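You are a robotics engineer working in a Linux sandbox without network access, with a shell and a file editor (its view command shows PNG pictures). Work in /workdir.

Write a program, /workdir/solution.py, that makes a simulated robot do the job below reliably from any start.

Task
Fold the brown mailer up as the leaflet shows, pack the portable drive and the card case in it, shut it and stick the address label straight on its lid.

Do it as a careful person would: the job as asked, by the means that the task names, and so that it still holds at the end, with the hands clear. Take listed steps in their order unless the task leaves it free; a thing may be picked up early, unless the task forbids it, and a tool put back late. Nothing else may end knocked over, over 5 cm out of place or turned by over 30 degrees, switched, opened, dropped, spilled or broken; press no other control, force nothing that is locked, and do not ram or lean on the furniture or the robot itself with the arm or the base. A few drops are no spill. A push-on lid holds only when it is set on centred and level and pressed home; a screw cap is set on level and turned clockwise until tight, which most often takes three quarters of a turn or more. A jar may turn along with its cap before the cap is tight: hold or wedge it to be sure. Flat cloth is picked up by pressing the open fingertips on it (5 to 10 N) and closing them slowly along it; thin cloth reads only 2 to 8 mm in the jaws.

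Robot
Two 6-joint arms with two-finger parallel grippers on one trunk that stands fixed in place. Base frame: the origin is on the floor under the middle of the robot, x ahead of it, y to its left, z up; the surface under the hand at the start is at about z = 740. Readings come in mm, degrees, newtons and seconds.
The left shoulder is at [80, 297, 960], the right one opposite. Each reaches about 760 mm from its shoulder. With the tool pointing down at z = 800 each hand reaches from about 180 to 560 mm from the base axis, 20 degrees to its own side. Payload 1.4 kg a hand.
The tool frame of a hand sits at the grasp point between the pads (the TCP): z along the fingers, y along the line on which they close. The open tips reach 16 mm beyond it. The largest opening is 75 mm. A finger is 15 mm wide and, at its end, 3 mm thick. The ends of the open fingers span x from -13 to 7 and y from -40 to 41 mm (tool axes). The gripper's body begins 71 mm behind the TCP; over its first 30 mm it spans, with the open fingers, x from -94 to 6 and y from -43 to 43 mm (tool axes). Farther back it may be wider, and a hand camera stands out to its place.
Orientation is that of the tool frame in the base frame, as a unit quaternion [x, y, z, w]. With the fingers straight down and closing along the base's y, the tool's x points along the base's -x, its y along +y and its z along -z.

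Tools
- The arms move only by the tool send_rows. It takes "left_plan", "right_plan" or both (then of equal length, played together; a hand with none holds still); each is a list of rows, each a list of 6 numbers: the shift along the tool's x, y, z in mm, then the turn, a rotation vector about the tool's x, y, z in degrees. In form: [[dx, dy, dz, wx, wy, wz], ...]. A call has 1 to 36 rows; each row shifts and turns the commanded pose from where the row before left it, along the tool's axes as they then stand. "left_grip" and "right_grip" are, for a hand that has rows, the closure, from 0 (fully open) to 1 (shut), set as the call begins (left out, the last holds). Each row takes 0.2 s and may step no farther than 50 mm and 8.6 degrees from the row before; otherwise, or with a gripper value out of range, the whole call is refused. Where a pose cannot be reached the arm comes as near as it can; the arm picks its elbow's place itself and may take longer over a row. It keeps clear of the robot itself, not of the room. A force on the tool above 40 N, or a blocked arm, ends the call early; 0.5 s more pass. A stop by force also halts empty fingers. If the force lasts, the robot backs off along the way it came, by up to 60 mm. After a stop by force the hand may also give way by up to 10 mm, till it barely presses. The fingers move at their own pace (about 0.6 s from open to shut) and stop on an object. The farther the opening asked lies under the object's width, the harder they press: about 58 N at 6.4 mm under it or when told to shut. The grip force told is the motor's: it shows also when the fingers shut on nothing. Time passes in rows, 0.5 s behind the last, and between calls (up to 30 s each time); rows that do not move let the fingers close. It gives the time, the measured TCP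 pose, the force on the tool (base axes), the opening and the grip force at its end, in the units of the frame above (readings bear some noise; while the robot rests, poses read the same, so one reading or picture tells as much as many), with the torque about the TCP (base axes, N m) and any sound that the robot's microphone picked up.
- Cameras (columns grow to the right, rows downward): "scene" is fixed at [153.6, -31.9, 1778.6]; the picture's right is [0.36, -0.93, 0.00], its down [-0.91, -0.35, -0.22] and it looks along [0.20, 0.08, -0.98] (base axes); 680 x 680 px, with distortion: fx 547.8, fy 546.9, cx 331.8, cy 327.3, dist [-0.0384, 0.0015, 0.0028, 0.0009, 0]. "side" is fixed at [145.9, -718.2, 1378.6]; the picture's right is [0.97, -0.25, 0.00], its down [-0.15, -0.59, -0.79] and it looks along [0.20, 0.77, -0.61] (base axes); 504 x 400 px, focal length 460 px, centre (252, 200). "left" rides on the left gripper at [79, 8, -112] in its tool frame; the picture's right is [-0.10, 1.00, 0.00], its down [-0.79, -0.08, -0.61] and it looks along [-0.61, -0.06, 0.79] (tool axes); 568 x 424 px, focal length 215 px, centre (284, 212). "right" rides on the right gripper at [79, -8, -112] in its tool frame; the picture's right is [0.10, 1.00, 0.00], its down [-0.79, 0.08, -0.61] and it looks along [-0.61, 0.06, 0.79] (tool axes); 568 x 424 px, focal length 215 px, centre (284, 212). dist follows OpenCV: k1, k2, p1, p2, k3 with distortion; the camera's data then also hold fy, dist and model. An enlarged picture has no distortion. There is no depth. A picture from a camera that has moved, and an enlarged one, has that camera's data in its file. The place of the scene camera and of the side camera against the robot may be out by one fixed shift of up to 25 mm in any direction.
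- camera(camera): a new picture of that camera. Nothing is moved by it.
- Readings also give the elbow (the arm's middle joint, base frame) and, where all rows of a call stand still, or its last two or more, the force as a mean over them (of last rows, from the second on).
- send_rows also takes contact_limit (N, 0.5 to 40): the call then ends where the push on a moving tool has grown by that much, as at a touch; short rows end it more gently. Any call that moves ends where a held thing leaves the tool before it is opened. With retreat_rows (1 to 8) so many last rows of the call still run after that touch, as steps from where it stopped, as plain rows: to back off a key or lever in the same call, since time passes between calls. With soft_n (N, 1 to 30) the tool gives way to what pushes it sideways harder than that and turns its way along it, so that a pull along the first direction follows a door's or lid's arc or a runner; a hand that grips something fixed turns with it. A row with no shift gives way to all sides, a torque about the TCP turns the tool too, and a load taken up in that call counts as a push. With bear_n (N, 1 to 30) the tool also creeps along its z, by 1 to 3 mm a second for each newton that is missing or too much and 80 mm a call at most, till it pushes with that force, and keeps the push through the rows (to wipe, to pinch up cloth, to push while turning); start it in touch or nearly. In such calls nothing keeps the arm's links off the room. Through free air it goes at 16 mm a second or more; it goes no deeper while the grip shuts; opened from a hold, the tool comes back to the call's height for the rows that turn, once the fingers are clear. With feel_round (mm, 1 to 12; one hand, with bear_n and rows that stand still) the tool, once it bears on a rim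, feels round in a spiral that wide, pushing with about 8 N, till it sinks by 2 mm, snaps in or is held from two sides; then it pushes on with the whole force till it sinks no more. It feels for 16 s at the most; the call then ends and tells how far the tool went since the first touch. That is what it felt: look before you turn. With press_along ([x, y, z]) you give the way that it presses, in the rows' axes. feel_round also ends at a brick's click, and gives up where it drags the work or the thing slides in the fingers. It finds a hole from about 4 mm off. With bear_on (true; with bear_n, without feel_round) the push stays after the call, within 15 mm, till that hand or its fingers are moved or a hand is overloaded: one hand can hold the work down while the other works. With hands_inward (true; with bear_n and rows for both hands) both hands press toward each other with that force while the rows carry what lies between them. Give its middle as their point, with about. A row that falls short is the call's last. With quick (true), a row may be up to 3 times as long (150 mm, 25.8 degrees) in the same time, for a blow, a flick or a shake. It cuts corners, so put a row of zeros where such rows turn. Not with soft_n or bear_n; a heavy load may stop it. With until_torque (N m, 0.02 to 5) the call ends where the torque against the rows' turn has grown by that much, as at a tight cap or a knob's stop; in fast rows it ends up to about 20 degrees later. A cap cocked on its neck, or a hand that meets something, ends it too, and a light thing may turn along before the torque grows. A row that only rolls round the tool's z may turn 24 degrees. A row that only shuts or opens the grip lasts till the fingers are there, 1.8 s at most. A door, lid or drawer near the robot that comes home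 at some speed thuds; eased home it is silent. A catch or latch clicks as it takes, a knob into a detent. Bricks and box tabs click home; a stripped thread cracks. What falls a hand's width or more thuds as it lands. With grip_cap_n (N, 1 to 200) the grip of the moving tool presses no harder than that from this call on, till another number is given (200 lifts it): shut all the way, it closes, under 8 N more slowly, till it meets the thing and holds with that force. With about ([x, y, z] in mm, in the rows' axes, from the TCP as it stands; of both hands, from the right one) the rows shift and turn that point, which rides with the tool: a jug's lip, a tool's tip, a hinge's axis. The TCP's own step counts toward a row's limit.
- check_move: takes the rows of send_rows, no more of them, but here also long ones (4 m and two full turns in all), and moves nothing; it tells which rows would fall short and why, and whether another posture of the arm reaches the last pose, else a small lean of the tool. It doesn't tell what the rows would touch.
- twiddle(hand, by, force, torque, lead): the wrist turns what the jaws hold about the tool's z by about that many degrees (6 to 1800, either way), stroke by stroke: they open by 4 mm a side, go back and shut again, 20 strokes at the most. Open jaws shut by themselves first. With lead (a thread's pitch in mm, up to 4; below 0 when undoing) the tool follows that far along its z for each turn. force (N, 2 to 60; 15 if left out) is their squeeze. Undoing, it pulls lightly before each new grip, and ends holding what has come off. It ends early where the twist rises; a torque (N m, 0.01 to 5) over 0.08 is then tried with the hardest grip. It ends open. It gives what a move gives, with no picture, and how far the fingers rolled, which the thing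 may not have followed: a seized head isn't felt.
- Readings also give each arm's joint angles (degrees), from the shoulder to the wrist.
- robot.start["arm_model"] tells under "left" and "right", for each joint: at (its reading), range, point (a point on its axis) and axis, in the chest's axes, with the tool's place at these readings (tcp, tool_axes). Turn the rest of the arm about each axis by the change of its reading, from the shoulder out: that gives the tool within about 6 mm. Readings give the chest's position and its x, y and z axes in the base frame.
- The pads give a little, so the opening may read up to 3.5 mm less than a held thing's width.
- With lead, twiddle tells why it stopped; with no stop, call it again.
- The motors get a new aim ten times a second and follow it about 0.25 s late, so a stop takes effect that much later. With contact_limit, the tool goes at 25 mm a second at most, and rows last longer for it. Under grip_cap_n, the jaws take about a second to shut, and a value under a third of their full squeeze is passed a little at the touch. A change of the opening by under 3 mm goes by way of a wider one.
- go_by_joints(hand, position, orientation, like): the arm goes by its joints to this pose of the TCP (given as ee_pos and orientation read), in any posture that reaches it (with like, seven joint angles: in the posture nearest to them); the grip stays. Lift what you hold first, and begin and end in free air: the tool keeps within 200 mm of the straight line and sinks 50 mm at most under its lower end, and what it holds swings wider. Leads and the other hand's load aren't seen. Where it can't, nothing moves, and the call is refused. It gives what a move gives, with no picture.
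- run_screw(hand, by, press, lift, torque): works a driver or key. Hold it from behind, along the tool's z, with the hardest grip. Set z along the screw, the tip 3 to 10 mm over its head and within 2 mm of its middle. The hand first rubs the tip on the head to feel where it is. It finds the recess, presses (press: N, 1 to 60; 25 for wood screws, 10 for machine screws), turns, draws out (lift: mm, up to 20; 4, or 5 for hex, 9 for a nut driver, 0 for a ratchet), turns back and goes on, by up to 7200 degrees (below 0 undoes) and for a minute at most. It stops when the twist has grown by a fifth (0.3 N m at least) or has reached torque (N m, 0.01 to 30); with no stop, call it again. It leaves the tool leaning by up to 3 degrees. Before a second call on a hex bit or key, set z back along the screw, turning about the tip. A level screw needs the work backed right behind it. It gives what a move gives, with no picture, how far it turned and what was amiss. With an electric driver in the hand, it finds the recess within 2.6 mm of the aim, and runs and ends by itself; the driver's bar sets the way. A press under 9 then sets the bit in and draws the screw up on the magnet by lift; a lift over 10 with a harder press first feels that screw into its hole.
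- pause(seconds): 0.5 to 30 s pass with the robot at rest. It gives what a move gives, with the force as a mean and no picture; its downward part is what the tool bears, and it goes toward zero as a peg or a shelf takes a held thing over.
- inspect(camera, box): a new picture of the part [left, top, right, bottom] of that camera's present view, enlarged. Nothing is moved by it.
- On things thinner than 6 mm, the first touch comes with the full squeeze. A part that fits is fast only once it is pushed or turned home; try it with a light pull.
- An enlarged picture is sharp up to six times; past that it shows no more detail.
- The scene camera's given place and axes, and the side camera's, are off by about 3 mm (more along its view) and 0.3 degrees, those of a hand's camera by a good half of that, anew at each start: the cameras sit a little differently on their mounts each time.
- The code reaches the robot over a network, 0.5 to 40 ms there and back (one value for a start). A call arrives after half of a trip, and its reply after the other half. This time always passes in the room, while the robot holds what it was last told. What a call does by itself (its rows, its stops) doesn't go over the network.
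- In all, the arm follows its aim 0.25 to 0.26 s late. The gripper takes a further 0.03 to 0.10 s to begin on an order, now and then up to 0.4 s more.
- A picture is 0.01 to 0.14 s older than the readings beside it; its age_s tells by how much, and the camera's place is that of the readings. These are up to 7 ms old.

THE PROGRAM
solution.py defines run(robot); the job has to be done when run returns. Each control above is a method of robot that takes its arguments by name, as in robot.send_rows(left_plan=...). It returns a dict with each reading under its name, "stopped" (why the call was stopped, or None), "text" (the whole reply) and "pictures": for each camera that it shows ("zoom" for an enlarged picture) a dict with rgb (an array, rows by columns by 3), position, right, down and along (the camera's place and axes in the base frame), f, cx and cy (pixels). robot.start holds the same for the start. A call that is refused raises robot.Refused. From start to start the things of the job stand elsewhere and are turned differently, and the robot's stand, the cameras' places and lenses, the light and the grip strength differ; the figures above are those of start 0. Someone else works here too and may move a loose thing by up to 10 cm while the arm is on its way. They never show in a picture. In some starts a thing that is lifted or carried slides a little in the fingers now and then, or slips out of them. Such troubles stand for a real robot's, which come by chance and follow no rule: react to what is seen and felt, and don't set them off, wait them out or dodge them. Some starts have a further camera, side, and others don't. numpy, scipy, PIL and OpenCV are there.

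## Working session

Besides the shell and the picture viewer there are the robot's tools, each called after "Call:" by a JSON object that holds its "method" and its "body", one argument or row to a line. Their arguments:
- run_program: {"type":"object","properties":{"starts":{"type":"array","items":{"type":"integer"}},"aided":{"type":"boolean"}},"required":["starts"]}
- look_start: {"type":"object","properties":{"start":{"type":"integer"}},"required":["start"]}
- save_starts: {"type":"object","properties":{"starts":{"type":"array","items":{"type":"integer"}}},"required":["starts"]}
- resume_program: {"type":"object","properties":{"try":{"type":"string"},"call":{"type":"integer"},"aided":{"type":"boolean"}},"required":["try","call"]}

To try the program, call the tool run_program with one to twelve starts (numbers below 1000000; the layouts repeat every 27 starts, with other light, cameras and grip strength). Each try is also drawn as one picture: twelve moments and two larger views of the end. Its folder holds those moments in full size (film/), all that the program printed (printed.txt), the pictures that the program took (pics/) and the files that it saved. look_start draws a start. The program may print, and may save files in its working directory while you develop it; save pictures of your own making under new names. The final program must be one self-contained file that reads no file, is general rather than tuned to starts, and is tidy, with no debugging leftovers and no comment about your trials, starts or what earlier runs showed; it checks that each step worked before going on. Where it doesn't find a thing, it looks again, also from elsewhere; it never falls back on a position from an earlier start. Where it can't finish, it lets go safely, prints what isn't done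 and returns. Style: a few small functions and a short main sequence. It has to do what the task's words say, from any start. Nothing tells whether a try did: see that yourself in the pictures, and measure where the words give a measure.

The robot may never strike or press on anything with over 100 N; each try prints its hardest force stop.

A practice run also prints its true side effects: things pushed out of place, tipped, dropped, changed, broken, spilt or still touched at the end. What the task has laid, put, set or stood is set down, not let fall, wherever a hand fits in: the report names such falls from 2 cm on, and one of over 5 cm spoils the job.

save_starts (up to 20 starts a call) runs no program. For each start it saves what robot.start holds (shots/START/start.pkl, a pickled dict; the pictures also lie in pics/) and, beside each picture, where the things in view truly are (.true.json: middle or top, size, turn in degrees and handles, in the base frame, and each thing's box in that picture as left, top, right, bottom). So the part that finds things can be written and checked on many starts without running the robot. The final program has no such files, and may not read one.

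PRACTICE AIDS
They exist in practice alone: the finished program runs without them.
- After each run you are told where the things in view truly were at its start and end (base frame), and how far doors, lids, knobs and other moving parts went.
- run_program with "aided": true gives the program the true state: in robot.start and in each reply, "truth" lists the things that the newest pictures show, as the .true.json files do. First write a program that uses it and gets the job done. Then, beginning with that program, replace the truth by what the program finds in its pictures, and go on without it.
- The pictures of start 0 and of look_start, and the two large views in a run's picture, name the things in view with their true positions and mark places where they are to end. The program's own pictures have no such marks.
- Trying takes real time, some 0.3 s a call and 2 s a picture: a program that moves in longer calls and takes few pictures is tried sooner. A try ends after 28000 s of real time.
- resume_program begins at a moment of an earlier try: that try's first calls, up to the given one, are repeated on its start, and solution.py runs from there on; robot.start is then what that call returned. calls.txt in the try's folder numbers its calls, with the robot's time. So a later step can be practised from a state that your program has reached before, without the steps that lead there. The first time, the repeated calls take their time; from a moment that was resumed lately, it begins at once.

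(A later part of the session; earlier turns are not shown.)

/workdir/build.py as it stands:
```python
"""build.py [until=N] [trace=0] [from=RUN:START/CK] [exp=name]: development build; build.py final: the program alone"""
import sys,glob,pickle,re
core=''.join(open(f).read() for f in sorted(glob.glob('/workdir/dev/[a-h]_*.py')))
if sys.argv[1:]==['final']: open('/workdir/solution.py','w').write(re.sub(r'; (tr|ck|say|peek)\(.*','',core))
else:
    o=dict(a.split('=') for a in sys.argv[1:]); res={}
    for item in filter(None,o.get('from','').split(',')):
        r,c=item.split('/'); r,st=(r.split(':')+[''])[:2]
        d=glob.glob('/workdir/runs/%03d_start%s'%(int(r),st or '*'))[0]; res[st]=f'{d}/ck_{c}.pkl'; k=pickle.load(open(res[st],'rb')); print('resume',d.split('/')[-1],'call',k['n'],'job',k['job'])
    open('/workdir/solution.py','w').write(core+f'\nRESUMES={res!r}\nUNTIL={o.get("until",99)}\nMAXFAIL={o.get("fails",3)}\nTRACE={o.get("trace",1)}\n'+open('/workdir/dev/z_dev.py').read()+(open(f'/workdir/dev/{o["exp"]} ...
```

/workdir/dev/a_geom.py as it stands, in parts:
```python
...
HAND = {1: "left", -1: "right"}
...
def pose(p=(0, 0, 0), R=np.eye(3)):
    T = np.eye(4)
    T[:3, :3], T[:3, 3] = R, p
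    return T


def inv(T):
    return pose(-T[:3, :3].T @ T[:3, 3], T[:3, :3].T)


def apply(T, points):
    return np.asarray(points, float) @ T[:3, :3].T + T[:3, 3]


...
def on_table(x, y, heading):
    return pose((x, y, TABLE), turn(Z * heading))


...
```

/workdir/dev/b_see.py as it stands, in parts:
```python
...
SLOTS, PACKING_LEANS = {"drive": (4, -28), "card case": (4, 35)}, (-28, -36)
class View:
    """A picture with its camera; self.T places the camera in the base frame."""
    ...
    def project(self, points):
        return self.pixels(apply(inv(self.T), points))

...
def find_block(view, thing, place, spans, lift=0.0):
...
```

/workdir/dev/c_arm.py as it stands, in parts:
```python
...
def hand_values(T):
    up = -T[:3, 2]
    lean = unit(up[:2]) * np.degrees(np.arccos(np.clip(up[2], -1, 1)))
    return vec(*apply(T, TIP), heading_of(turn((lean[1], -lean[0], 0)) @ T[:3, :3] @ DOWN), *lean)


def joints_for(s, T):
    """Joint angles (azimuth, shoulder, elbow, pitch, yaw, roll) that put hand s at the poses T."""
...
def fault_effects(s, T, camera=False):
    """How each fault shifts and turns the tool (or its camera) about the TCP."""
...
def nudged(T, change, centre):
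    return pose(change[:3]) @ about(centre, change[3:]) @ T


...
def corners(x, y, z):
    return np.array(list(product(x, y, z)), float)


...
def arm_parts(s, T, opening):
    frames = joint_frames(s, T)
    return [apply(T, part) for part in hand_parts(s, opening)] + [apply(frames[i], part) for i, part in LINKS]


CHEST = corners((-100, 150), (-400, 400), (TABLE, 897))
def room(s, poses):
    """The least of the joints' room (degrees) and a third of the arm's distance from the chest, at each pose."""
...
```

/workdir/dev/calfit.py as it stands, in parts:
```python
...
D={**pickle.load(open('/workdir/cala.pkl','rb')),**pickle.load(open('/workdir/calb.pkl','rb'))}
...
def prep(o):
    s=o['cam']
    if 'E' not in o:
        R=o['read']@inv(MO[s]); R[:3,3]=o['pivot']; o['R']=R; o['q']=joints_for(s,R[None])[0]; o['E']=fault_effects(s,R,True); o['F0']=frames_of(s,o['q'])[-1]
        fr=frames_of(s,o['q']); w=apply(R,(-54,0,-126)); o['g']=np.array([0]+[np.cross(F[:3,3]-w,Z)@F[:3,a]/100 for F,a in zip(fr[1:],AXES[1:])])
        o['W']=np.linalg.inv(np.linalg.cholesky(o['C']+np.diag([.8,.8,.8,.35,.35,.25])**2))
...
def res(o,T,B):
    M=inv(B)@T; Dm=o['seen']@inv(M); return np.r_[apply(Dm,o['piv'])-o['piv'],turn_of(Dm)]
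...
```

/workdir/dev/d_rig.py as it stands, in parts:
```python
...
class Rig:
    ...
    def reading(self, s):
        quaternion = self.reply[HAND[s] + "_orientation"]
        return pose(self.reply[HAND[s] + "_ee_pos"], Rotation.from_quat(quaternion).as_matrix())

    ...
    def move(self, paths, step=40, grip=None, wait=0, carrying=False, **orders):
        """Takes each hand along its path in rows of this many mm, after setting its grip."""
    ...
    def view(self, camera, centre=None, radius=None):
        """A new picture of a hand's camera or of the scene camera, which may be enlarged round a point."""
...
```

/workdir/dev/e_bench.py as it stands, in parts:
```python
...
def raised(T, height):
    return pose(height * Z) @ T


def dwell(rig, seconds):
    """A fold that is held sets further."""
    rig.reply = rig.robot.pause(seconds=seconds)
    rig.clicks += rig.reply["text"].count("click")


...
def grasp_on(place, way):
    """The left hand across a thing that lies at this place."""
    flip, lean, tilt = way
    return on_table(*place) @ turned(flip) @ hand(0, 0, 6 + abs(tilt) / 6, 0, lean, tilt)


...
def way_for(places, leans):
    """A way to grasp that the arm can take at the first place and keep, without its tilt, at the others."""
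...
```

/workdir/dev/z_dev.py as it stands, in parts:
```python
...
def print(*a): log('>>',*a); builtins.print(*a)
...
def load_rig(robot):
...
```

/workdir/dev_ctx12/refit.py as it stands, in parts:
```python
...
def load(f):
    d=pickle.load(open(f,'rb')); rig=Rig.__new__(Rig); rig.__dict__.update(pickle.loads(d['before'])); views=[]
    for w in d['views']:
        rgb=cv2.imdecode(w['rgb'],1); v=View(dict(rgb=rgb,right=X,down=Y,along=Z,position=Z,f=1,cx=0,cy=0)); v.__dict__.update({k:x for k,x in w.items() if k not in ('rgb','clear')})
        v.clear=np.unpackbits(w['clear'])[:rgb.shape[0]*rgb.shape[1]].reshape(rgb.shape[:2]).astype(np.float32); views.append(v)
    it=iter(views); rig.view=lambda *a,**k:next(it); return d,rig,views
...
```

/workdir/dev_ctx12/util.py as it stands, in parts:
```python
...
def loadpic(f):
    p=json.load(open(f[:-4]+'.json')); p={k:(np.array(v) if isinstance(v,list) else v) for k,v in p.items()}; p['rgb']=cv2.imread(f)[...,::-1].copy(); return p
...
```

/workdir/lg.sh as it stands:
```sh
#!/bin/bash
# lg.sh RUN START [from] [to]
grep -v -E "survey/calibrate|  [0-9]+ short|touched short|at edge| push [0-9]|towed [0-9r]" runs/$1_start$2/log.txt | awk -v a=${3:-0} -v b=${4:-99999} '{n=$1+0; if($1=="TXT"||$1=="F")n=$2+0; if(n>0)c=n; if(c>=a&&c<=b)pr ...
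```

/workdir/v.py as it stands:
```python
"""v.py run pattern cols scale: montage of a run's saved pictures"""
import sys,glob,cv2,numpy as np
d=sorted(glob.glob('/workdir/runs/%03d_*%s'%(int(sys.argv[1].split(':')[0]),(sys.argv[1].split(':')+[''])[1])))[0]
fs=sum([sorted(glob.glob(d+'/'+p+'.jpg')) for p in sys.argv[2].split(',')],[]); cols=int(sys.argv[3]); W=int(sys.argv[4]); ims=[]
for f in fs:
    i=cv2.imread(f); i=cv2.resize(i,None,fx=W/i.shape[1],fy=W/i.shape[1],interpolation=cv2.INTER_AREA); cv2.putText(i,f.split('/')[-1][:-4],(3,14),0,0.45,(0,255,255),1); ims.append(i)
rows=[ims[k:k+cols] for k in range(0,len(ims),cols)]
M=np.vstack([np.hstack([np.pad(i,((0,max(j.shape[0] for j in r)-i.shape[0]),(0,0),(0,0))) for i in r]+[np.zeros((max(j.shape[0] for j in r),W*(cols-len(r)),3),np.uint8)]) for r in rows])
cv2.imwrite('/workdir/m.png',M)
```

```bash
cd /workdir; cat > /tmp/t1.py <<'EOF'
__name__='x'; exec(open('/workdir/dev/refit.py').read())
for st in (3,24,12,25,17,0,7,14,19,6):
    cks=sorted([pickle.load(open(f,'rb')) for f in glob.glob('/workdir/runs/082_start%d/ck_[0-9]*.pkl'%st)],key=lambda c:c['n'])
    print(st,[(c['n'],round(c['angles']['wing',1],1),c['truth'].get('brown mailer left lid wing',{}).get('now')) for c in cks if c['n']<450 and c['angles']['front']<15])
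EOF
python3 /tmp/t1.py; python3 v.py 82:3 'r0219*,r0220*,r0428*,r0429*' 2 700
```

```text
3 [(32, np.float64(-0.4), 0.0), (86, np.float64(-0.4), 0.0), (117, np.float64(-0.5), 0.0), (150, np.float64(-0.5), 0.0), (221, np.float64(-0.2), 0.0), (290, np.float64(-0.2), 0.0), (360, np.float64(-0.0), 0.0), (430, np.float64(-0.3), 0.0)]
24 [(33, np.float64(0.4), 0.0), (103, np.float64(0.4), 0.0), (136, np.float64(0.3), 0.0), (166, np.float64(0.3), 0.0), (227, np.float64(0.2), 0.1), (286, np.float64(0.4), 0.1), (346, np.float64(0.3), 0.1), (406, np.float64(0.3), 0.0)]
12 [(32, np.float64(-0.2), 0.0), (87, np.float64(-0.2), 0.0), (119, np.float64(-0.2), 0.0), (172, np.float64(40.2), 40.4)]
25 [(33, np.float64(-0.2), 0.0), (88, np.float64(0.1), 0.0), (120, np.float64(0.0), 0.0), (151, np.float64(-0.2), 0.0), (206, np.float64(37.9), 0.0)]
17 [(33, np.float64(-0.1), 0.0), (141, np.float64(-0.1), 0.0), (174, np.float64(-0.1), 0.0), (247, np.float64(32.6), 0.0)]
0 [(32, np.float64(-0.6), 0.0), (111, np.float64(-0.6), -0.0), (147, np.float64(-0.6), -0.0), (175, np.float64(-0.4), -0.0), (213, np.float64(23.1), 0.0)]
7 [(33, np.float64(-0.3), 0.0), (89, np.float64(-0.1), 0.0), (118, np.float64(-0.1), 0.1), (153, np.float64(-0.2), 0.1), (189, np.float64(23.5), 24.7)]
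14 [(32, np.float64(-0.4), 0.0), (145, np.float64(-0.4), 0.0), (181, np.float64(-0.3), 0.1), (221, np.float64(52.2), 52.0)]
19 [(34, np.float64(-0.6), 0.0), (88, np.float64(-0.5), 0.0), (119, np.float64(-0.5), 0.0), (156, np.float64(10.5), 0.1), (218, np.float64(29.9), 11.1)]
6 [(32, np.float64(-0.4), 0.0), (84, np.float64(-0.2), 0.0), (119, np.float64(-0.3), 0.0), (157, np.float64(5.1), 0.0), (219, np.float64(29.3), 5.4)]
```

```bash
cd /workdir; cat > /tmp/t1.py <<'EOF'
__name__='x'; exec(open('/workdir/dev/refit.py').read())
np.set_printoptions(precision=1,suppress=True)
place=(224,127.5,50); leans=(-28, -40, -15, 0, 12, 25)
print(way_for([place,(570,137,0)],leans))
def gaps(T,w=0):
    parts=arm_parts(1,T,w); out=[]
    for p in parts:
        p=np.array(p); skin=(p[:,None]+p[None])/2; out.append(np.maximum(skin-CHEST.max(0),CHEST.min(0)-skin).max(-1).min())
    return np.array(out).round()
for tilt in (0,7,-7,14,-14):
  for lean in leans:
    for flip in (0,180):
        T=grasp_on(place,(flip,lean,tilt)); r=room(1,[T,raised(T,55)]).min(); E=grasp_on((570,137,0),(0,lean,0))
        if r>0: print((flip,lean,tilt),'room %.0f'%r,'goal %.0f'%room(1,[E,raised(E,55)]).min(),joints_for(1,T[None])[0].round(),gaps(T,72))
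EOF
python3 /tmp/t1.py; ./lg.sh 082 12 640 720 | head -30; ./lg.sh 082 17 40 145 | head -40;  ./lg.sh 082 17 690 810
```

```text
(180, -40, 0)
(180, -28, 0) room 3 goal 58 [-35.  18. 142.  23.  28.  95.] [ 89.  68.  22. -10.   8.  36. 111. 149.   6.  74.  55. 105.]
(180, -40, 0) room 8 goal 55 [-27.  24. 139.  29.  39. 107.] [ 98.  83.  31.   7.  25.  55. 127. 158.   4. 110.  77. 130.]
(0, 12, 0) room 3 goal -100 [-27.  22. 141.  20.  12. -77.] [ 38.  25.  98. 105.  44.  67.  35.   9.   5.  98.  79. 133.]
(0, 25, 0) room 11 goal -147 [-19.  29. 137.  23.  23. -67.] [ 41.  38.  98. 112.  56.  83.  58.  32.   2. 130. 102. 157.]
(180, -28, 7) room 6 goal 58 [-36.  23. 134.  33.  27.  97.] [ 93.  75.  29.   2.  19.  49. 124. 159.   4. 100.  69. 119.]
(180, -40, 7) room 10 goal 55 [-28.  28. 131.  39.  37. 108.] [ 98.  90.  39.  20.  37.  69. 140. 167.   2. 136.  91. 142.]
(180, -15, 7) room 0 goal 24 [-45.  21. 135.  30.  16.  86.] [ 84.  61.  18. -17.   1.  29. 104. 146.   5.  66.  43.  88.]
(0, 25, 7) room 6 goal -147 [-17.  26. 144.  14.  26. -67.] [ 40.  29.  98. 108.  47.  72.  43.  18.   3. 106.  90. 146.]
(180, -40, -7) room 4 goal 55 [-25.  19. 146.  19.  40. 106.] [ 93.  75.  24.  -5.  13.  42. 115. 149.   6.  83.  63. 118.]
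(0, 0, -7) room 1 goal -52 [-36.  22. 135.  30.  -0. -86.] [ 36.  22.  98. 102.  40.  63.  28.   3.   4.  95.  68. 118.]
(0, 12, -7) room 8 goal -100 [-28.  26. 134.  30.  10. -77.] [ 41.  35.  97. 109.  52.  78.  49.  23.   3. 124.  92. 145.]
(0, 25, -7) room 15 goal -147 [-21.  33. 130.  32.  21. -68.] [ 42.  47.  97. 116.  65.  94.  73.  46.   1. 155. 114. 168.]
(180, -28, 14) room 10 goal 58 [-36.  28. 127.  42.  27.  98.] [ 96.  82.  36.  14.  30.  62. 136. 168.   2. 126.  83. 131.]
(180, -40, 14) room 9 goal 55 [-29.  34. 123.  48.  36. 109.] [ 96.  97.  45.  32.  49.  82. 151. 175.   1. 160. 105. 154.]
(180, -15, 14) room 4 goal 24 [-45.  26. 127.  39.  16.  87.] [ 88.  67.  25.  -6.  11.  41. 117. 157.   3.  90.  57. 102.]
(0, 25, 14) room 1 goal -147 [-15.  24. 150.   3.  29. -66.] [ 35.  21.  98. 103.  39.  61.  29.   4.   4.  81.  75. 131.]
(180, -40, -14) room 1 goal 55 [-24.  16. 153.   8.  42. 105.] [ 87.  66.  18. -17.   2.  29. 102. 140.   8.  55.  49. 101.]
(0, 0, -14) room 5 goal -52 [-36.  27. 128.  39.  -1. -87.] [ 42.  31.  97. 106.  49.  74.  41.  15.   2. 120.  82. 131.]
(0, 12, -14) room 12 goal -100 [-29.  31. 127.  39.   9. -78.] [ 42.  44.  97. 113.  62.  90.  63.  36.   1. 148. 105. 157.]
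(0, 25, -14) room 20 goal -147 [-22.  37. 123.  41.  19. -68.] [ 43.  57.  96. 119.  74. 105.  87.  60.  -0. 148. 127. 179.]
643 look close_sides q0.89 box 407 -18 -4 err -2 1 1 tR=84(seen 70) tL=86(seen 73) feL=90(seen 83) iR=95(seen 101) feR=90(seen 86) beR=90(seen 85) iL=93(seen 98) 
== 5 packing 643 t=969 real 957 cpu 40
646 drive 1 0.94 [671.2 225.3   0. ] true ([672.0, 223.0, 749.0], 0.0)
648 drive 1 0.94 [671.8 225.4   0. ] true ([672.0, 223.0, 749.0], 0.0)
651 gripped l at 247 264 5 5 -36 -3 lag -2 -0 1 F -1 -1 1 w 53.6
660 set l at 7 -28 7 0 -36 -0 lag -3 0 -1 F -2 1 1 w 59.9
663 drive in box 0.96 [414.9 -46.8  -6.5] true ([412.0, -48.0, 752.0], -5.0)
666 card case 1 0.96 [565.2 224.8   0. ] true ([565.0, 224.0, 748.0], 180.0)
668 card case 1 0.95 [564.5 224.1   1. ] true ([565.0, 224.0, 748.0], 180.0)
671 gripped l at 137 254 6 5 -28 -2 lag 1 -0 0 F -0 1 2 w 45.2
681 set l at 5 34 6 0 -28 0 lag -1 1 -1 F -0 0 1 w 52.5
684 card case in box 0.90 [417.1  14.7  -6.5] true ([416.0, 14.0, 751.0], 174.0)
688 look pack q0.90 box 407 -18 -5 err -2 1 0 tR=84(seen 70) iR=95(seen 101) beR=90(seen 86) beL=90(seen 83) tL=86(seen 72) iL=93(seen 99) feL=90(seen 83) 
== 6 folding the lid's flap and wings 688 t=1026 real 1000 cpu 41
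698 look pin_load/hold_down q0.91 box 407 -19 -4 err -2 0 1 feR=90(seen 86) iR=95(seen 101) tR=84(seen 71) beR=90(seen 86) iL=93(seen 99) feL=90(seen 82) tL=86(seen 72) 
>> bend_flap: row 13 steps farther than a row can; nothing moved
699 stuck  box 407 -19 -4 err -2 0 1  
706 look fold_lid q0.92 box 407 -19 -5 err -2 0 0 tR=84(seen 70) tL=86(seen 72) feL=90(seen 83) iR=95(seen 101) iL=93(seen 98) 
716 look pin_load/hold_down q0.91 box 407 -19 -4 err -2 -0 1 iR=95(seen 101) tR=84(seen 70) beR=90(seen 86) iL=93(seen 98) feL=90(seen 82) tL=86(seen 71) 
>> bend_flap: row 13 steps farther than a row can; nothing moved
717 stuck  box 407 -19 -4 err -2 -0 1  
41 label -1 0.89 [ 474.7 -431.9   -3. ] true ([476.0, -432.0, 815.0], -92.0)
== 1 making room 41 t=46 real 51 cpu 6
41 card case goal 25.50 [560. 217.   0.] true ([523.0, 148.0, 748.0], 61.0)
43 card case 1 0.92 [520.7 149.3  60. ] true ([523.0, 148.0, 748.0], 61.0)
45 card case 1 0.90 [522.7 148.6  61. ] true ([523.0, 148.0, 748.0], 61.0)
48 gripped l at 189 218 5 51 -18 -22 lag -1 -0 1 F -0 1 -0 w 45.0
57 set l at 237 279 -0 -10 -27 5 lag 0 -0 0 F -1 1 0 w 52.0
60 card case 1 0.95 [561.3 219.1   0. ] true ([561.0, 214.0, 748.0], 0.0)
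62 card case 1 0.96 [559.9 219.8   0. ] true ([561.0, 214.0, 748.0], 0.0)
62 drive goal 29.35 [670. 217.   0.] true ([297.0, 257.0, 749.0], 34.0)
64 drive 1 0.95 [297.9 262.   34. ] true ([297.0, 257.0, 749.0], 34.0)
66 drive 1 0.95 [297.9 262.7  33. ] true ([297.0, 257.0, 749.0], 34.0)
69 gripped l at -13 369 6 23 -14 -6 lag 1 -0 0 F -1 0 1 w 53.4
78 set l at 27 362 2 -10 -15 3 lag 1 -1 0 F 0 1 0 w 60.6
81 drive 1 0.95 [340.  262.7   1. ] true ([337.0, 259.0, 749.0], 1.0)
83 drive 1 0.94 [339.3 264.1   1. ] true ([337.0, 259.0, 749.0], 1.0)
83 drive goal 29.35 [670. 217.   0.] true ([337.0, 259.0, 749.0], 1.0)
85 drive 1 0.91 [340.6 263.4   1. ] true ([337.0, 259.0, 749.0], 1.0)
87 drive 1 0.89 [339.9 264.1   2. ] true ([337.0, 259.0, 749.0], 1.0)
90 gripped l at 29 363 9 -8 -38 20 lag -0 1 -1 F 0 0 0 w 54.8
98 set l at 347 257 10 -10 -40 7 lag -2 1 -3 F -2 0 1 w 59.4
101 drive 1 0.93 [628.1 221.7   3. ] true ([669.0, 214.0, 749.0], 3.0)
103 drive 1 0.73 [692.1 213.1   3. ] true ([669.0, 214.0, 749.0], 3.0)
105 drive 1 0.35 [601.5 245.7 -81. ] true ([669.0, 214.0, 749.0], 3.0)
107 drive 1 0.10 [235.5  13.3  -3. ] true ([669.0, 214.0, 749.0], 3.0)
108 drive scene 0.93 [668. 216.   3.] true ([669.0, 214.0, 749.0], 3.0)
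110 drive 1 0.41 [574.  226.6   0. ] true ([669.0, 214.0, 749.0], 3.0)
112 drive 1 0.46 [731.5 216.1   5. ] true ([669.0, 214.0, 749.0], 3.0)
113 drive scene 0.93 [668. 216.   3.] true ([669.0, 214.0, 749.0], 3.0)
115 drive 1 0.45 [587.4 215.4   4. ] true ([669.0, 214.0, 749.0], 3.0)
117 drive 1 0.44 [692.8 220.8   3. ] true ([669.0, 214.0, 749.0], 3.0)
118 drive scene 0.93 [668. 216.   3.] true ([669.0, 214.0, 749.0], 3.0)
120 drive 1 0.46 [580.1 227.4  -2. ] true ([669.0, 214.0, 749.0], 3.0)
122 drive 1 0.45 [710.8 218.8   5. ] true ([669.0, 214.0, 749.0], 3.0)
123 drive scene 0.93 [668. 216.   3.] true ([669.0, 214.0, 749.0], 3.0)
125 drive 1 0.47 [588.8 225.3   3. ] true ([669.0, 214.0, 749.0], 3.0)
127 drive 1 0.44 [696.7 220.8   2. ] true ([669.0, 214.0, 749.0], 3.0)
128 drive scene 0.93 [668. 216.   3.] true ([669.0, 214.0, 749.0], 3.0)
130 drive 1 0.45 [578.1 228.   -2. ] true ([669.0, 214.0, 749.0], 3.0)
132 drive 1 0.46 [714.8 218.1   5. ] true ([669.0, 214.0, 749.0], 3.0)
690 (95, 32, 0, 2) l at 33 88 37 0 -47 2 lag -7 9 -8 F -1 0 2 w 28.0
700   held 37 F[24, 0] w[15.5, 0.0]  box 411 -16 -3 err -15 11 -2 iL=92 tL=76 feL=90 
712   held 37 F[27, 0] w[12.5, 0.0]  box 411 -16 -3 err -4 6 -3 iL=108 tL=69 
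725   held 42 F[30, 0] w[8.5, 0.0]  box 411 -16 -3 err -9 8 -2  
  TXT 733 close_side/latch_side heard: click, click
735   held 27 F[17, 0] w[9.5, 0.0]  box 411 -16 -3 err -4 2 -2 iL=100 tL=80 
745 look close_sides q0.93 box 413 -15 -2 err -0 4 -0 tR=80(seen 69) tL=82(seen 74) iL=97 beR=90(seen 85) 
== 5 packing 745 t=1090 real 1066 cpu 50
765 look pack/bring q0.93 box 398 -21 -3 err -1 4 0 tL=82(seen 74) tR=80(seen 69) feR=90(seen 85) beR=90(seen 85) 
768 drive 1 0.50 [588.8 225.3   4. ] true ([669.0, 214.0, 749.0], 3.0)
770 drive 1 0.80 [628.7 219.3   3. ] true ([669.0, 214.0, 749.0], 3.0)
772 drive 1 0.60 [608.7 223.2   2. ] true ([669.0, 214.0, 749.0], 3.0)
774 drive 1 0.79 [644.7 218.5   2. ] true ([669.0, 214.0, 749.0], 3.0)
776 drive 1 0.60 [601.5 225.1   1. ] true ([669.0, 214.0, 749.0], 3.0)
778 drive 1 0.82 [634.  219.8   3. ] true ([669.0, 214.0, 749.0], 3.0)
780 drive 1 0.72 [614.  219.7   2. ] true ([669.0, 214.0, 749.0], 3.0)
782 drive 1 0.83 [633.3 216.4   3. ] true ([669.0, 214.0, 749.0], 3.0)
>> put_in: the drive is not where it was seen
783 stuck  box 398 -21 -3 err -1 4 0  
788 drive in box -0.15 [378.9 -65.6  31.1] true ([669.0, 214.0, 749.0], 3.0)
790 drive in box -0.12 [394.5 -78.8  21.1] true ([669.0, 214.0, 749.0], 3.0)
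794 look pack/inside_box q0.90 box 262 -189 9 err -1 5 -0 tL=82(seen 74) tR=80(seen 70) beR=90(seen 84) feL=90(seen 86) feR=90(seen 85) 
796 drive 1 0.41 [688.7 202.8  93. ] true ([669.0, 214.0, 749.0], 3.0)
797 drive scene 0.93 [668.7 216.7   3. ] true ([669.0, 214.0, 749.0], 3.0)
>> put_in: the drive lies out of reach
799 stuck  box 262 -189 9 err -1 5 -0  
  TXT 803 pack/inside_box left hand out of reach, approached as far as the arm can: row 7 (row 7: the arm would meet the robot's body; short by 12.0 mm and 1.0 degrees)
804 end  box 262 -189 9 err 1 1 -1  
>> Not done: packing a hand fell short of its aim call 804 real 1126
```

```bash
cd /workdir; python3 v.py 82:17 'r0101*,r0103*,r0105*,r0110*,r0112*,r0770*' 3 568; cat > /tmp/t1.py <<'EOF'
__name__='x'; exec(open('/workdir/dev/refit.py').read())
np.set_printoptions(precision=1,suppress=True,linewidth=200)
for n in (33,141,745):
    c=pickle.load(open('/workdir/runs/082_start17/ck_%d.pkl'%n,'rb')); print(n,c['mean'][:19])
for place in ((669,214,3),(628,221,3),(692,213,3)):
    way=way_for([place,(670,217,0)],PACKING_LEANS); T=raised(grasp_on(place,way),55); print(way,joints_for(1,T[None])[0], fault_effects(1,T)@c['mean'][:19])
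EOF
python3 /tmp/t1.py; grep -E "^(10[0-4]|109|11[0-2]) " runs/082_start17/calls.txt | cut -c1-300; ls runs/082_start17 | grep -v -E "jpg|pkl"
```

```text
33 [  0.1  -0.1  -0.4  -5.5   0.3  -1.1   0.2  -0.1   0.2   0.4   0.  -25.7   3.6   0.1   0.2  -0.4   1.6   0.4  -0.5]
141 [  0.1  -0.1  -0.4  -5.4   0.4  -1.1   0.2  -0.1   0.2   0.4   0.  -25.4   3.4  -0.3   0.1  -0.4   1.5   0.3  -0.2]
745 [  0.1  -0.7  -0.2  -5.2   0.3  -0.9   0.2  -0.1   0.    0.3  -0.1 -23.8   3.2  -1.4   0.1  -0.6   1.4  -0.1   0.4]
(0, -36, 0) [ -9.5  62.6  51.9  30.2  -7.3 -10.1] [-2.1 -1.  10.1 -1.6 -5.5  0.6]
(0, -36, 0) [ -9.5  51.1  73.8  19.7  -7.3 -10.1] [-1.6 -1.1 11.  -1.6 -5.6  0.6]
(0, -36, 0) [-9.2 73.3 30.8 40.6 -7.1 -9.9] [-2.6 -0.8  9.5 -1.5 -5.4  0.6]
100 108.7 s send_rows
101 108.7 s camera
102 110.4 s send_rows
103 110.4 s camera
104 112.3 s send_rows
109 120.2 s send_rows
110 120.3 s camera
111 123.4 s send_rows
112 123.4 s camera
calls.txt
film
film.png
log.txt
pics
printed.txt
solution.py
```

View /workdir/m.png

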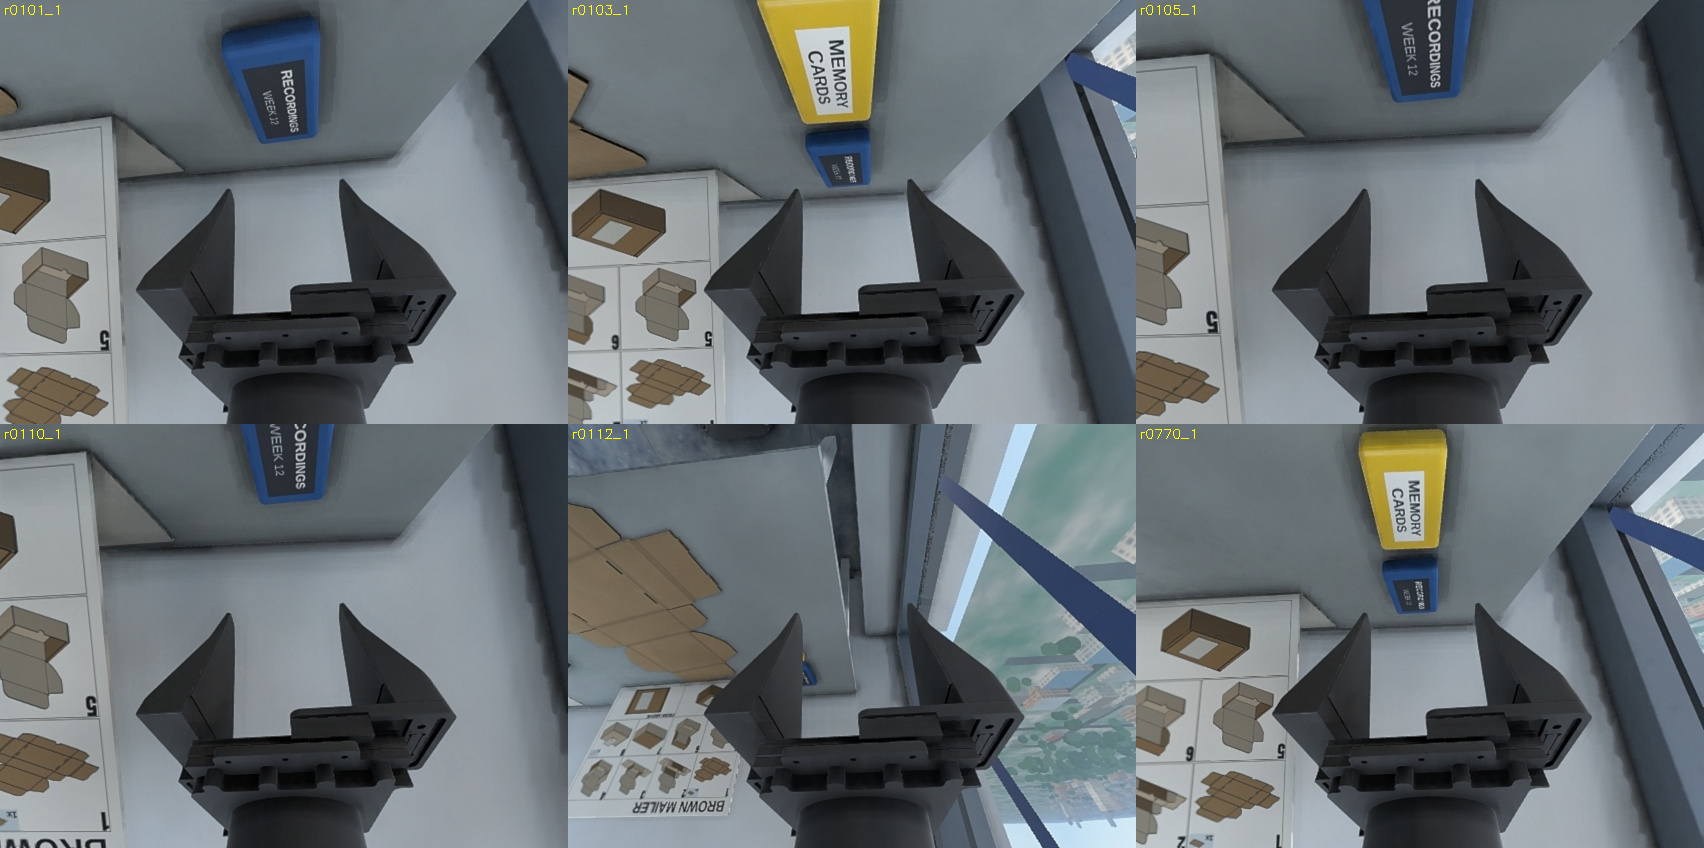

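```bash
cd /workdir; cat > /tmp/t1.py <<'EOF'
__name__='x'; exec(open('/workdir/dev/refit.py').read())
np.set_printoptions(precision=1,suppress=True,linewidth=200)
d='/workdir/runs/082_start17'
pics=[f for f in sorted(glob.glob(d+'/pics/*.png'),key=lambda f:int(f.split('/')[-1].split('_')[0])) if not f.split('/')[-1].startswith('000')]
rs=sorted(glob.glob(d+'/r0*.jpg')); byn={int(r.split('/')[-1][1:5]):p for r,p in zip(rs,pics)}; print(len(pics),len(rs))
M=pose((79,8,-112),Rotation.from_matrix(np.array([[-.1,1,0],[-.79,-.08,-.61],[-.61,-.06,.79]]).T).as_matrix())
c=pickle.load(open(d+'/ck_141.pkl','rb'))
for n in (60,62,85,101,103,105,110,115,120,768,770,772):
    v=View(loadpic(byn[n])); R=v.T@inv(M); print(n,'read',hand_values(R),'q',joints_for(1,R[None])[0],'eff',fault_effects(1,R,True)@c['mean'][:19])
EOF
python3 /tmp/t1.py
```

```text
178 178
60 read [559.4 218.9 793.3  -1.3 -22.5  -0.9] q [-10.2  47.6  77.2  33.2  -4.8  -8.1] eff [-1.6 -1.2  5.3 -1.6 -5.7  1. ]
62 read [561.1 220.1 787.7  -1.1 -22.6  -1. ] q [-10.1  48.3  77.3  32.3  -4.8  -8. ] eff [-1.6 -1.1  5.3 -1.6 -5.7  1. ]
85 read [338.7 260.6 790.5   1.  -34.6  12.6] q [  0.4  -0.2 157.2 -12.1  12.1  -4.4] eff [-1.5  2.9 12.2 -0.7 -5.9  0.8]
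101 read [668.7 218.  789.4  -1.2 -29.7  -1.1] q [-8.8 74.8 27.8 48.1 -5.4 -6.2] eff [-3.9  0.   6.6 -1.5 -5.6  0.9]
103 read [634.6 220.9 790.3   1.4 -32.4  -2. ] q [-9.3 56.8 63.9 27.4 -6.8 -8.8] eff [-3.1 -0.4  8.3 -1.6 -5.6  0.8]
105 read [679.8 217.6 778.6   1.5 -31.2  -2.4] q [-9.  81.7 16.9 50.8 -6.9 -8.6] eff [-4.4  0.1  6.9 -1.6 -5.6  0.9]
110 read [671.9 214.7 786.7   1.7 -30.7  -2.4] q [-9.4 75.  28.5 46.5 -7.  -9.1] eff [-4.  -0.2  6.8 -1.6 -5.6  0.9]
115 read [667.5 217.  791.1   1.5 -30.   -2.5] q [-9.2 73.6 30.  47.1 -6.9 -8.9] eff [-3.8 -0.2  6.6 -1.6 -5.6  0.9]
120 read [669.  216.  785.1   1.4 -30.4  -2.6] q [-9.3 73.5 31.6 45.1 -7.2 -8.9] eff [-3.8 -0.2  6.8 -1.6 -5.6  0.9]
768 read [664.1 215.6 787.    1.8 -29.2  -2.5] q [-9.3 73.8 30.2 47.5 -6.9 -9.3] eff [-3.7 -0.3  6.3 -1.6 -5.6  0.9]
770 read [593.4 225.3 790.6   2.9 -24.3  -2.5] q [ -9.2  54.1  66.4  35.9  -6.2 -10.8] eff [-2.  -0.7  5.6 -1.5 -5.7  1. ]
772 read [624.  220.2 791.    2.3 -21.2  -2.6] q [ -9.1  70.   34.7  54.7  -5.8 -10.4] eff [-2.7 -0.5  3.6 -1.4 -5.6  1. ]
```

```bash
cd /workdir; cat >> /tmp/t1.py <<'EOF'
ims=[]
for n in (62,101,103,110,770,772):
    v=View(loadpic(byn[n])); R=v.T@inv(M); v.T=nudged(v.T,fault_effects(1,R,True)@c['mean'][:19],R[:3,3]); im=v.rgb[...,::-1].copy()
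    for pl,(a,b) in (((669,214,3),(46,27)),((561,214,0),(36,23))):
        P=apply(on_table(*pl),corners((-a,a),(-b,b),[17]))[[0,1,3,2]]; cv2.polylines(im,[v.project(P).astype(np.int32)],True,(0,0,255),1)
    cv2.putText(im,str(n),(5,15),0,.5,(255,255,255),1); ims.append(im)
cv2.imwrite('/workdir/m.png',np.vstack([np.hstack(ims[:3]),np.hstack(ims[3:])]))
EOF
python3 /tmp/t1.py >/dev/null; cat runs/082_start17/pics/$(ls runs/082_start17/pics | grep left.json | sed -n 25p)
```

```text
{"position": [538.4, 216.1, 856.5], "right": [0.0494, 0.9958, 0.0767], "down": [0.3676, -0.0896, 0.9256], "along": [0.9287, -0.0175, -0.3705], "f": 215.4, "cx": 284.0, "cy": 212.0, "age_s": 0.03}
```

View /workdir/m.png

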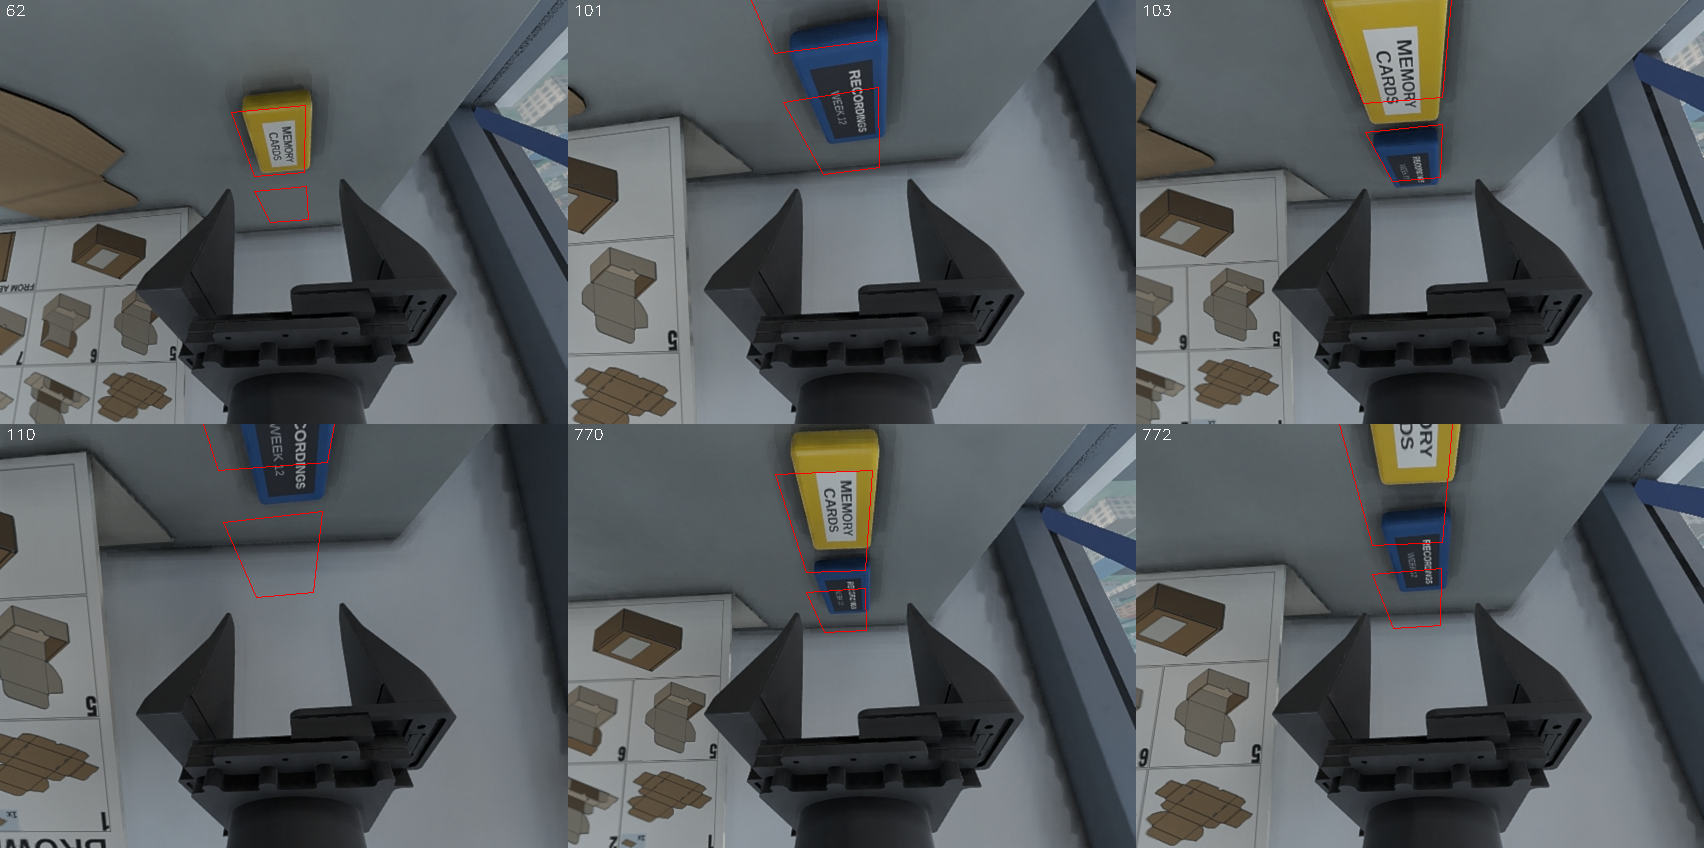

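```bash
cd /workdir; cat > /tmp/t2.py <<'EOF'
import sys; sys.argv=sys.argv[:1]
exec(open('/workdir/dev/calfit.py').read())
np.set_printoptions(precision=1,suppress=True,linewidth=200)
def basis(o,kind):
    E=o['E'].copy()
    if kind=='A': return E,np.r_[1,1,1,4,2.5,2.2,.3,.3,1,.6,.5,18,5,4,.6,.8,1.8,1.8,1.8]
    if kind=='B':   # wrist offsets made up for by the first three joints
        C=E[:,3:6]-E[:,:3]@np.linalg.solve(E[:3,:3],E[:3,3:6]); E[:,3:6]=C
        return E,np.r_[1,1,1,4,2.5,2.2,.3,.3,1,.6,.5,3,3,3,.6,.8,1.8,1.8,1.8]
    if kind=='C':   # rotation about the TCP
        E[:3,3:6]=0; return E,np.r_[1,1,1,4,2.5,2.2,.3,.3,1,.6,.5,3,3,3,.6,.8,1.8,1.8,1.8]
tot={}
for st,L in D.items():
    for s in (1,-1):
        O=[o for o in L if o['cam']==s]; [prep(o) for o in O]; line='%2s %s %2d'%(st,HAND[s][0],len(O))
        for kind in 'ABC':
            Bs=[basis(o,kind) for o in O]; sig=Bs[0][1]
            f=lambda x:np.array([res(o,nudged(o['read'],b[0]@x,o['pivot']),on_table(*o['true'])) for o,b in zip(O,Bs)])
            r=least_squares(lambda x:np.r_[np.concatenate([o['W']@e for o,e in zip(O,f(x))]),x/sig],np.zeros(19),loss='soft_l1',f_scale=2,max_nfev=10)
            E=f(r.x); line+=' | %s cost %3.0f rms %.1f p %5.1f'%(kind,r.cost,np.sqrt((E[:,:3]**2).sum(1).mean()),r.x[3]); tot[kind]=tot.get(kind,0)+r.cost
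        print(line)
print(tot)
EOF
python3 /tmp/t2.py
```

```text
 0 l 29 | A cost  40 rms 1.2 p  -2.2 | B cost  51 rms 1.3 p  -0.8 | C cost  50 rms 1.3 p  -1.0
 0 r 22 | A cost  32 rms 1.3 p  -1.1 | B cost  38 rms 1.3 p  -0.5 | C cost  36 rms 1.3 p  -0.5
 7 l 28 | A cost  61 rms 1.5 p   3.7 | B cost 171 rms 3.7 p   4.4 | C cost  85 rms 1.7 p   1.5
 7 r 22 | A cost  33 rms 1.4 p  -1.3 | B cost  39 rms 1.5 p  -0.0 | C cost  39 rms 1.5 p  -0.1
 9 l 27 | A cost  40 rms 1.3 p  -1.3 | B cost  41 rms 1.2 p  -0.9 | C cost  44 rms 1.3 p  -0.7
 9 r 23 | A cost  44 rms 1.7 p  -0.0 | B cost  43 rms 1.8 p  -0.9 | C cost  44 rms 1.8 p  -0.4
12 l 16 | A cost  17 rms 1.1 p  -1.9 | B cost  28 rms 1.3 p  -0.8 | C cost  24 rms 1.3 p  -1.5
12 r 12 | A cost   6 rms 0.7 p  -0.7 | B cost   6 rms 0.7 p  -0.5 | C cost   6 rms 0.7 p  -0.3
17 l 14 | A cost  70 rms 3.5 p  -9.6 | B cost 135 rms 6.0 p  -3.7 | C cost 116 rms 5.7 p  -5.1
17 r 10 | A cost   6 rms 0.7 p   3.1 | B cost  24 rms 1.0 p   1.0 | C cost  22 rms 1.1 p   1.3
14 l 28 | A cost  60 rms 1.8 p   2.4 | B cost  77 rms 2.0 p   1.5 | C cost  72 rms 2.0 p   1.6
14 r 22 | A cost  47 rms 1.5 p   1.8 | B cost  61 rms 1.8 p  -0.1 | C cost  57 rms 1.7 p   0.8
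22 l 27 | A cost  55 rms 1.6 p  -0.7 | B cost  67 rms 1.8 p  -0.1 | C cost  65 rms 1.9 p  -0.5
22 r 22 | A cost  32 rms 1.5 p  -1.3 | B cost  41 rms 1.6 p  -1.3 | C cost  38 rms 1.5 p  -1.0
 3 l 15 | A cost  12 rms 1.1 p  -1.3 | B cost  19 rms 1.2 p  -0.4 | C cost  15 rms 1.2 p  -1.2
 3 r 11 | A cost  30 rms 2.1 p   1.0 | B cost  30 rms 1.6 p   1.5 | C cost  28 rms 1.6 p   1.1
19 l 26 | A cost  53 rms 1.7 p   3.6 | B cost  96 rms 2.5 p   1.7 | C cost  84 rms 2.4 p   1.7
19 r 23 | A cost  40 rms 1.4 p   2.4 | B cost  72 rms 1.8 p   0.6 | C cost  77 rms 1.8 p   0.5
25 l 15 | A cost  19 rms 1.2 p  -1.3 | B cost  26 rms 1.3 p  -2.2 | C cost  23 rms 1.3 p  -1.5
25 r 11 | A cost  22 rms 1.5 p   0.7 | B cost  24 rms 1.5 p   0.9 | C cost  24 rms 1.5 p   0.7
{'A': np.float64(718.6249592717454), 'B': np.float64(1086.459846720284), 'C': np.float64(949.8778873600113)}
```

```bash
cd /workdir; cat > dev/p2.py <<'EOF'
def run(robot):
    rig=load_rig(robot)
    rig.move({1:[raised(grasp_on((500,214,0),(0,-36,0)),100)]},grip=0)
    for x in (560,600,630,650,670,650,630,600,560):
        rig.move({1:[raised(grasp_on((x,214,0),(0,-36,0)),55)]})
        for k in range(2):
            v=rig.view(1); sh,p=find_block(v,'drive',(669,214,3),(120,60,12))
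            print(x,'read',hand_values(rig.reading(1)),'q',np.array(rig.reply['left_joint angles']),'ik',joints_for(1,rig.reading(1)[None])[0],'drive %.2f'%sh,p,'F',rig.reply['left_wrist_force'])
            if not k: dwell(rig,1.5)
EOF
python3 build.py from=82:17/141 exp=p2
```

```text
resume 082_start17 call 141 job 1
```

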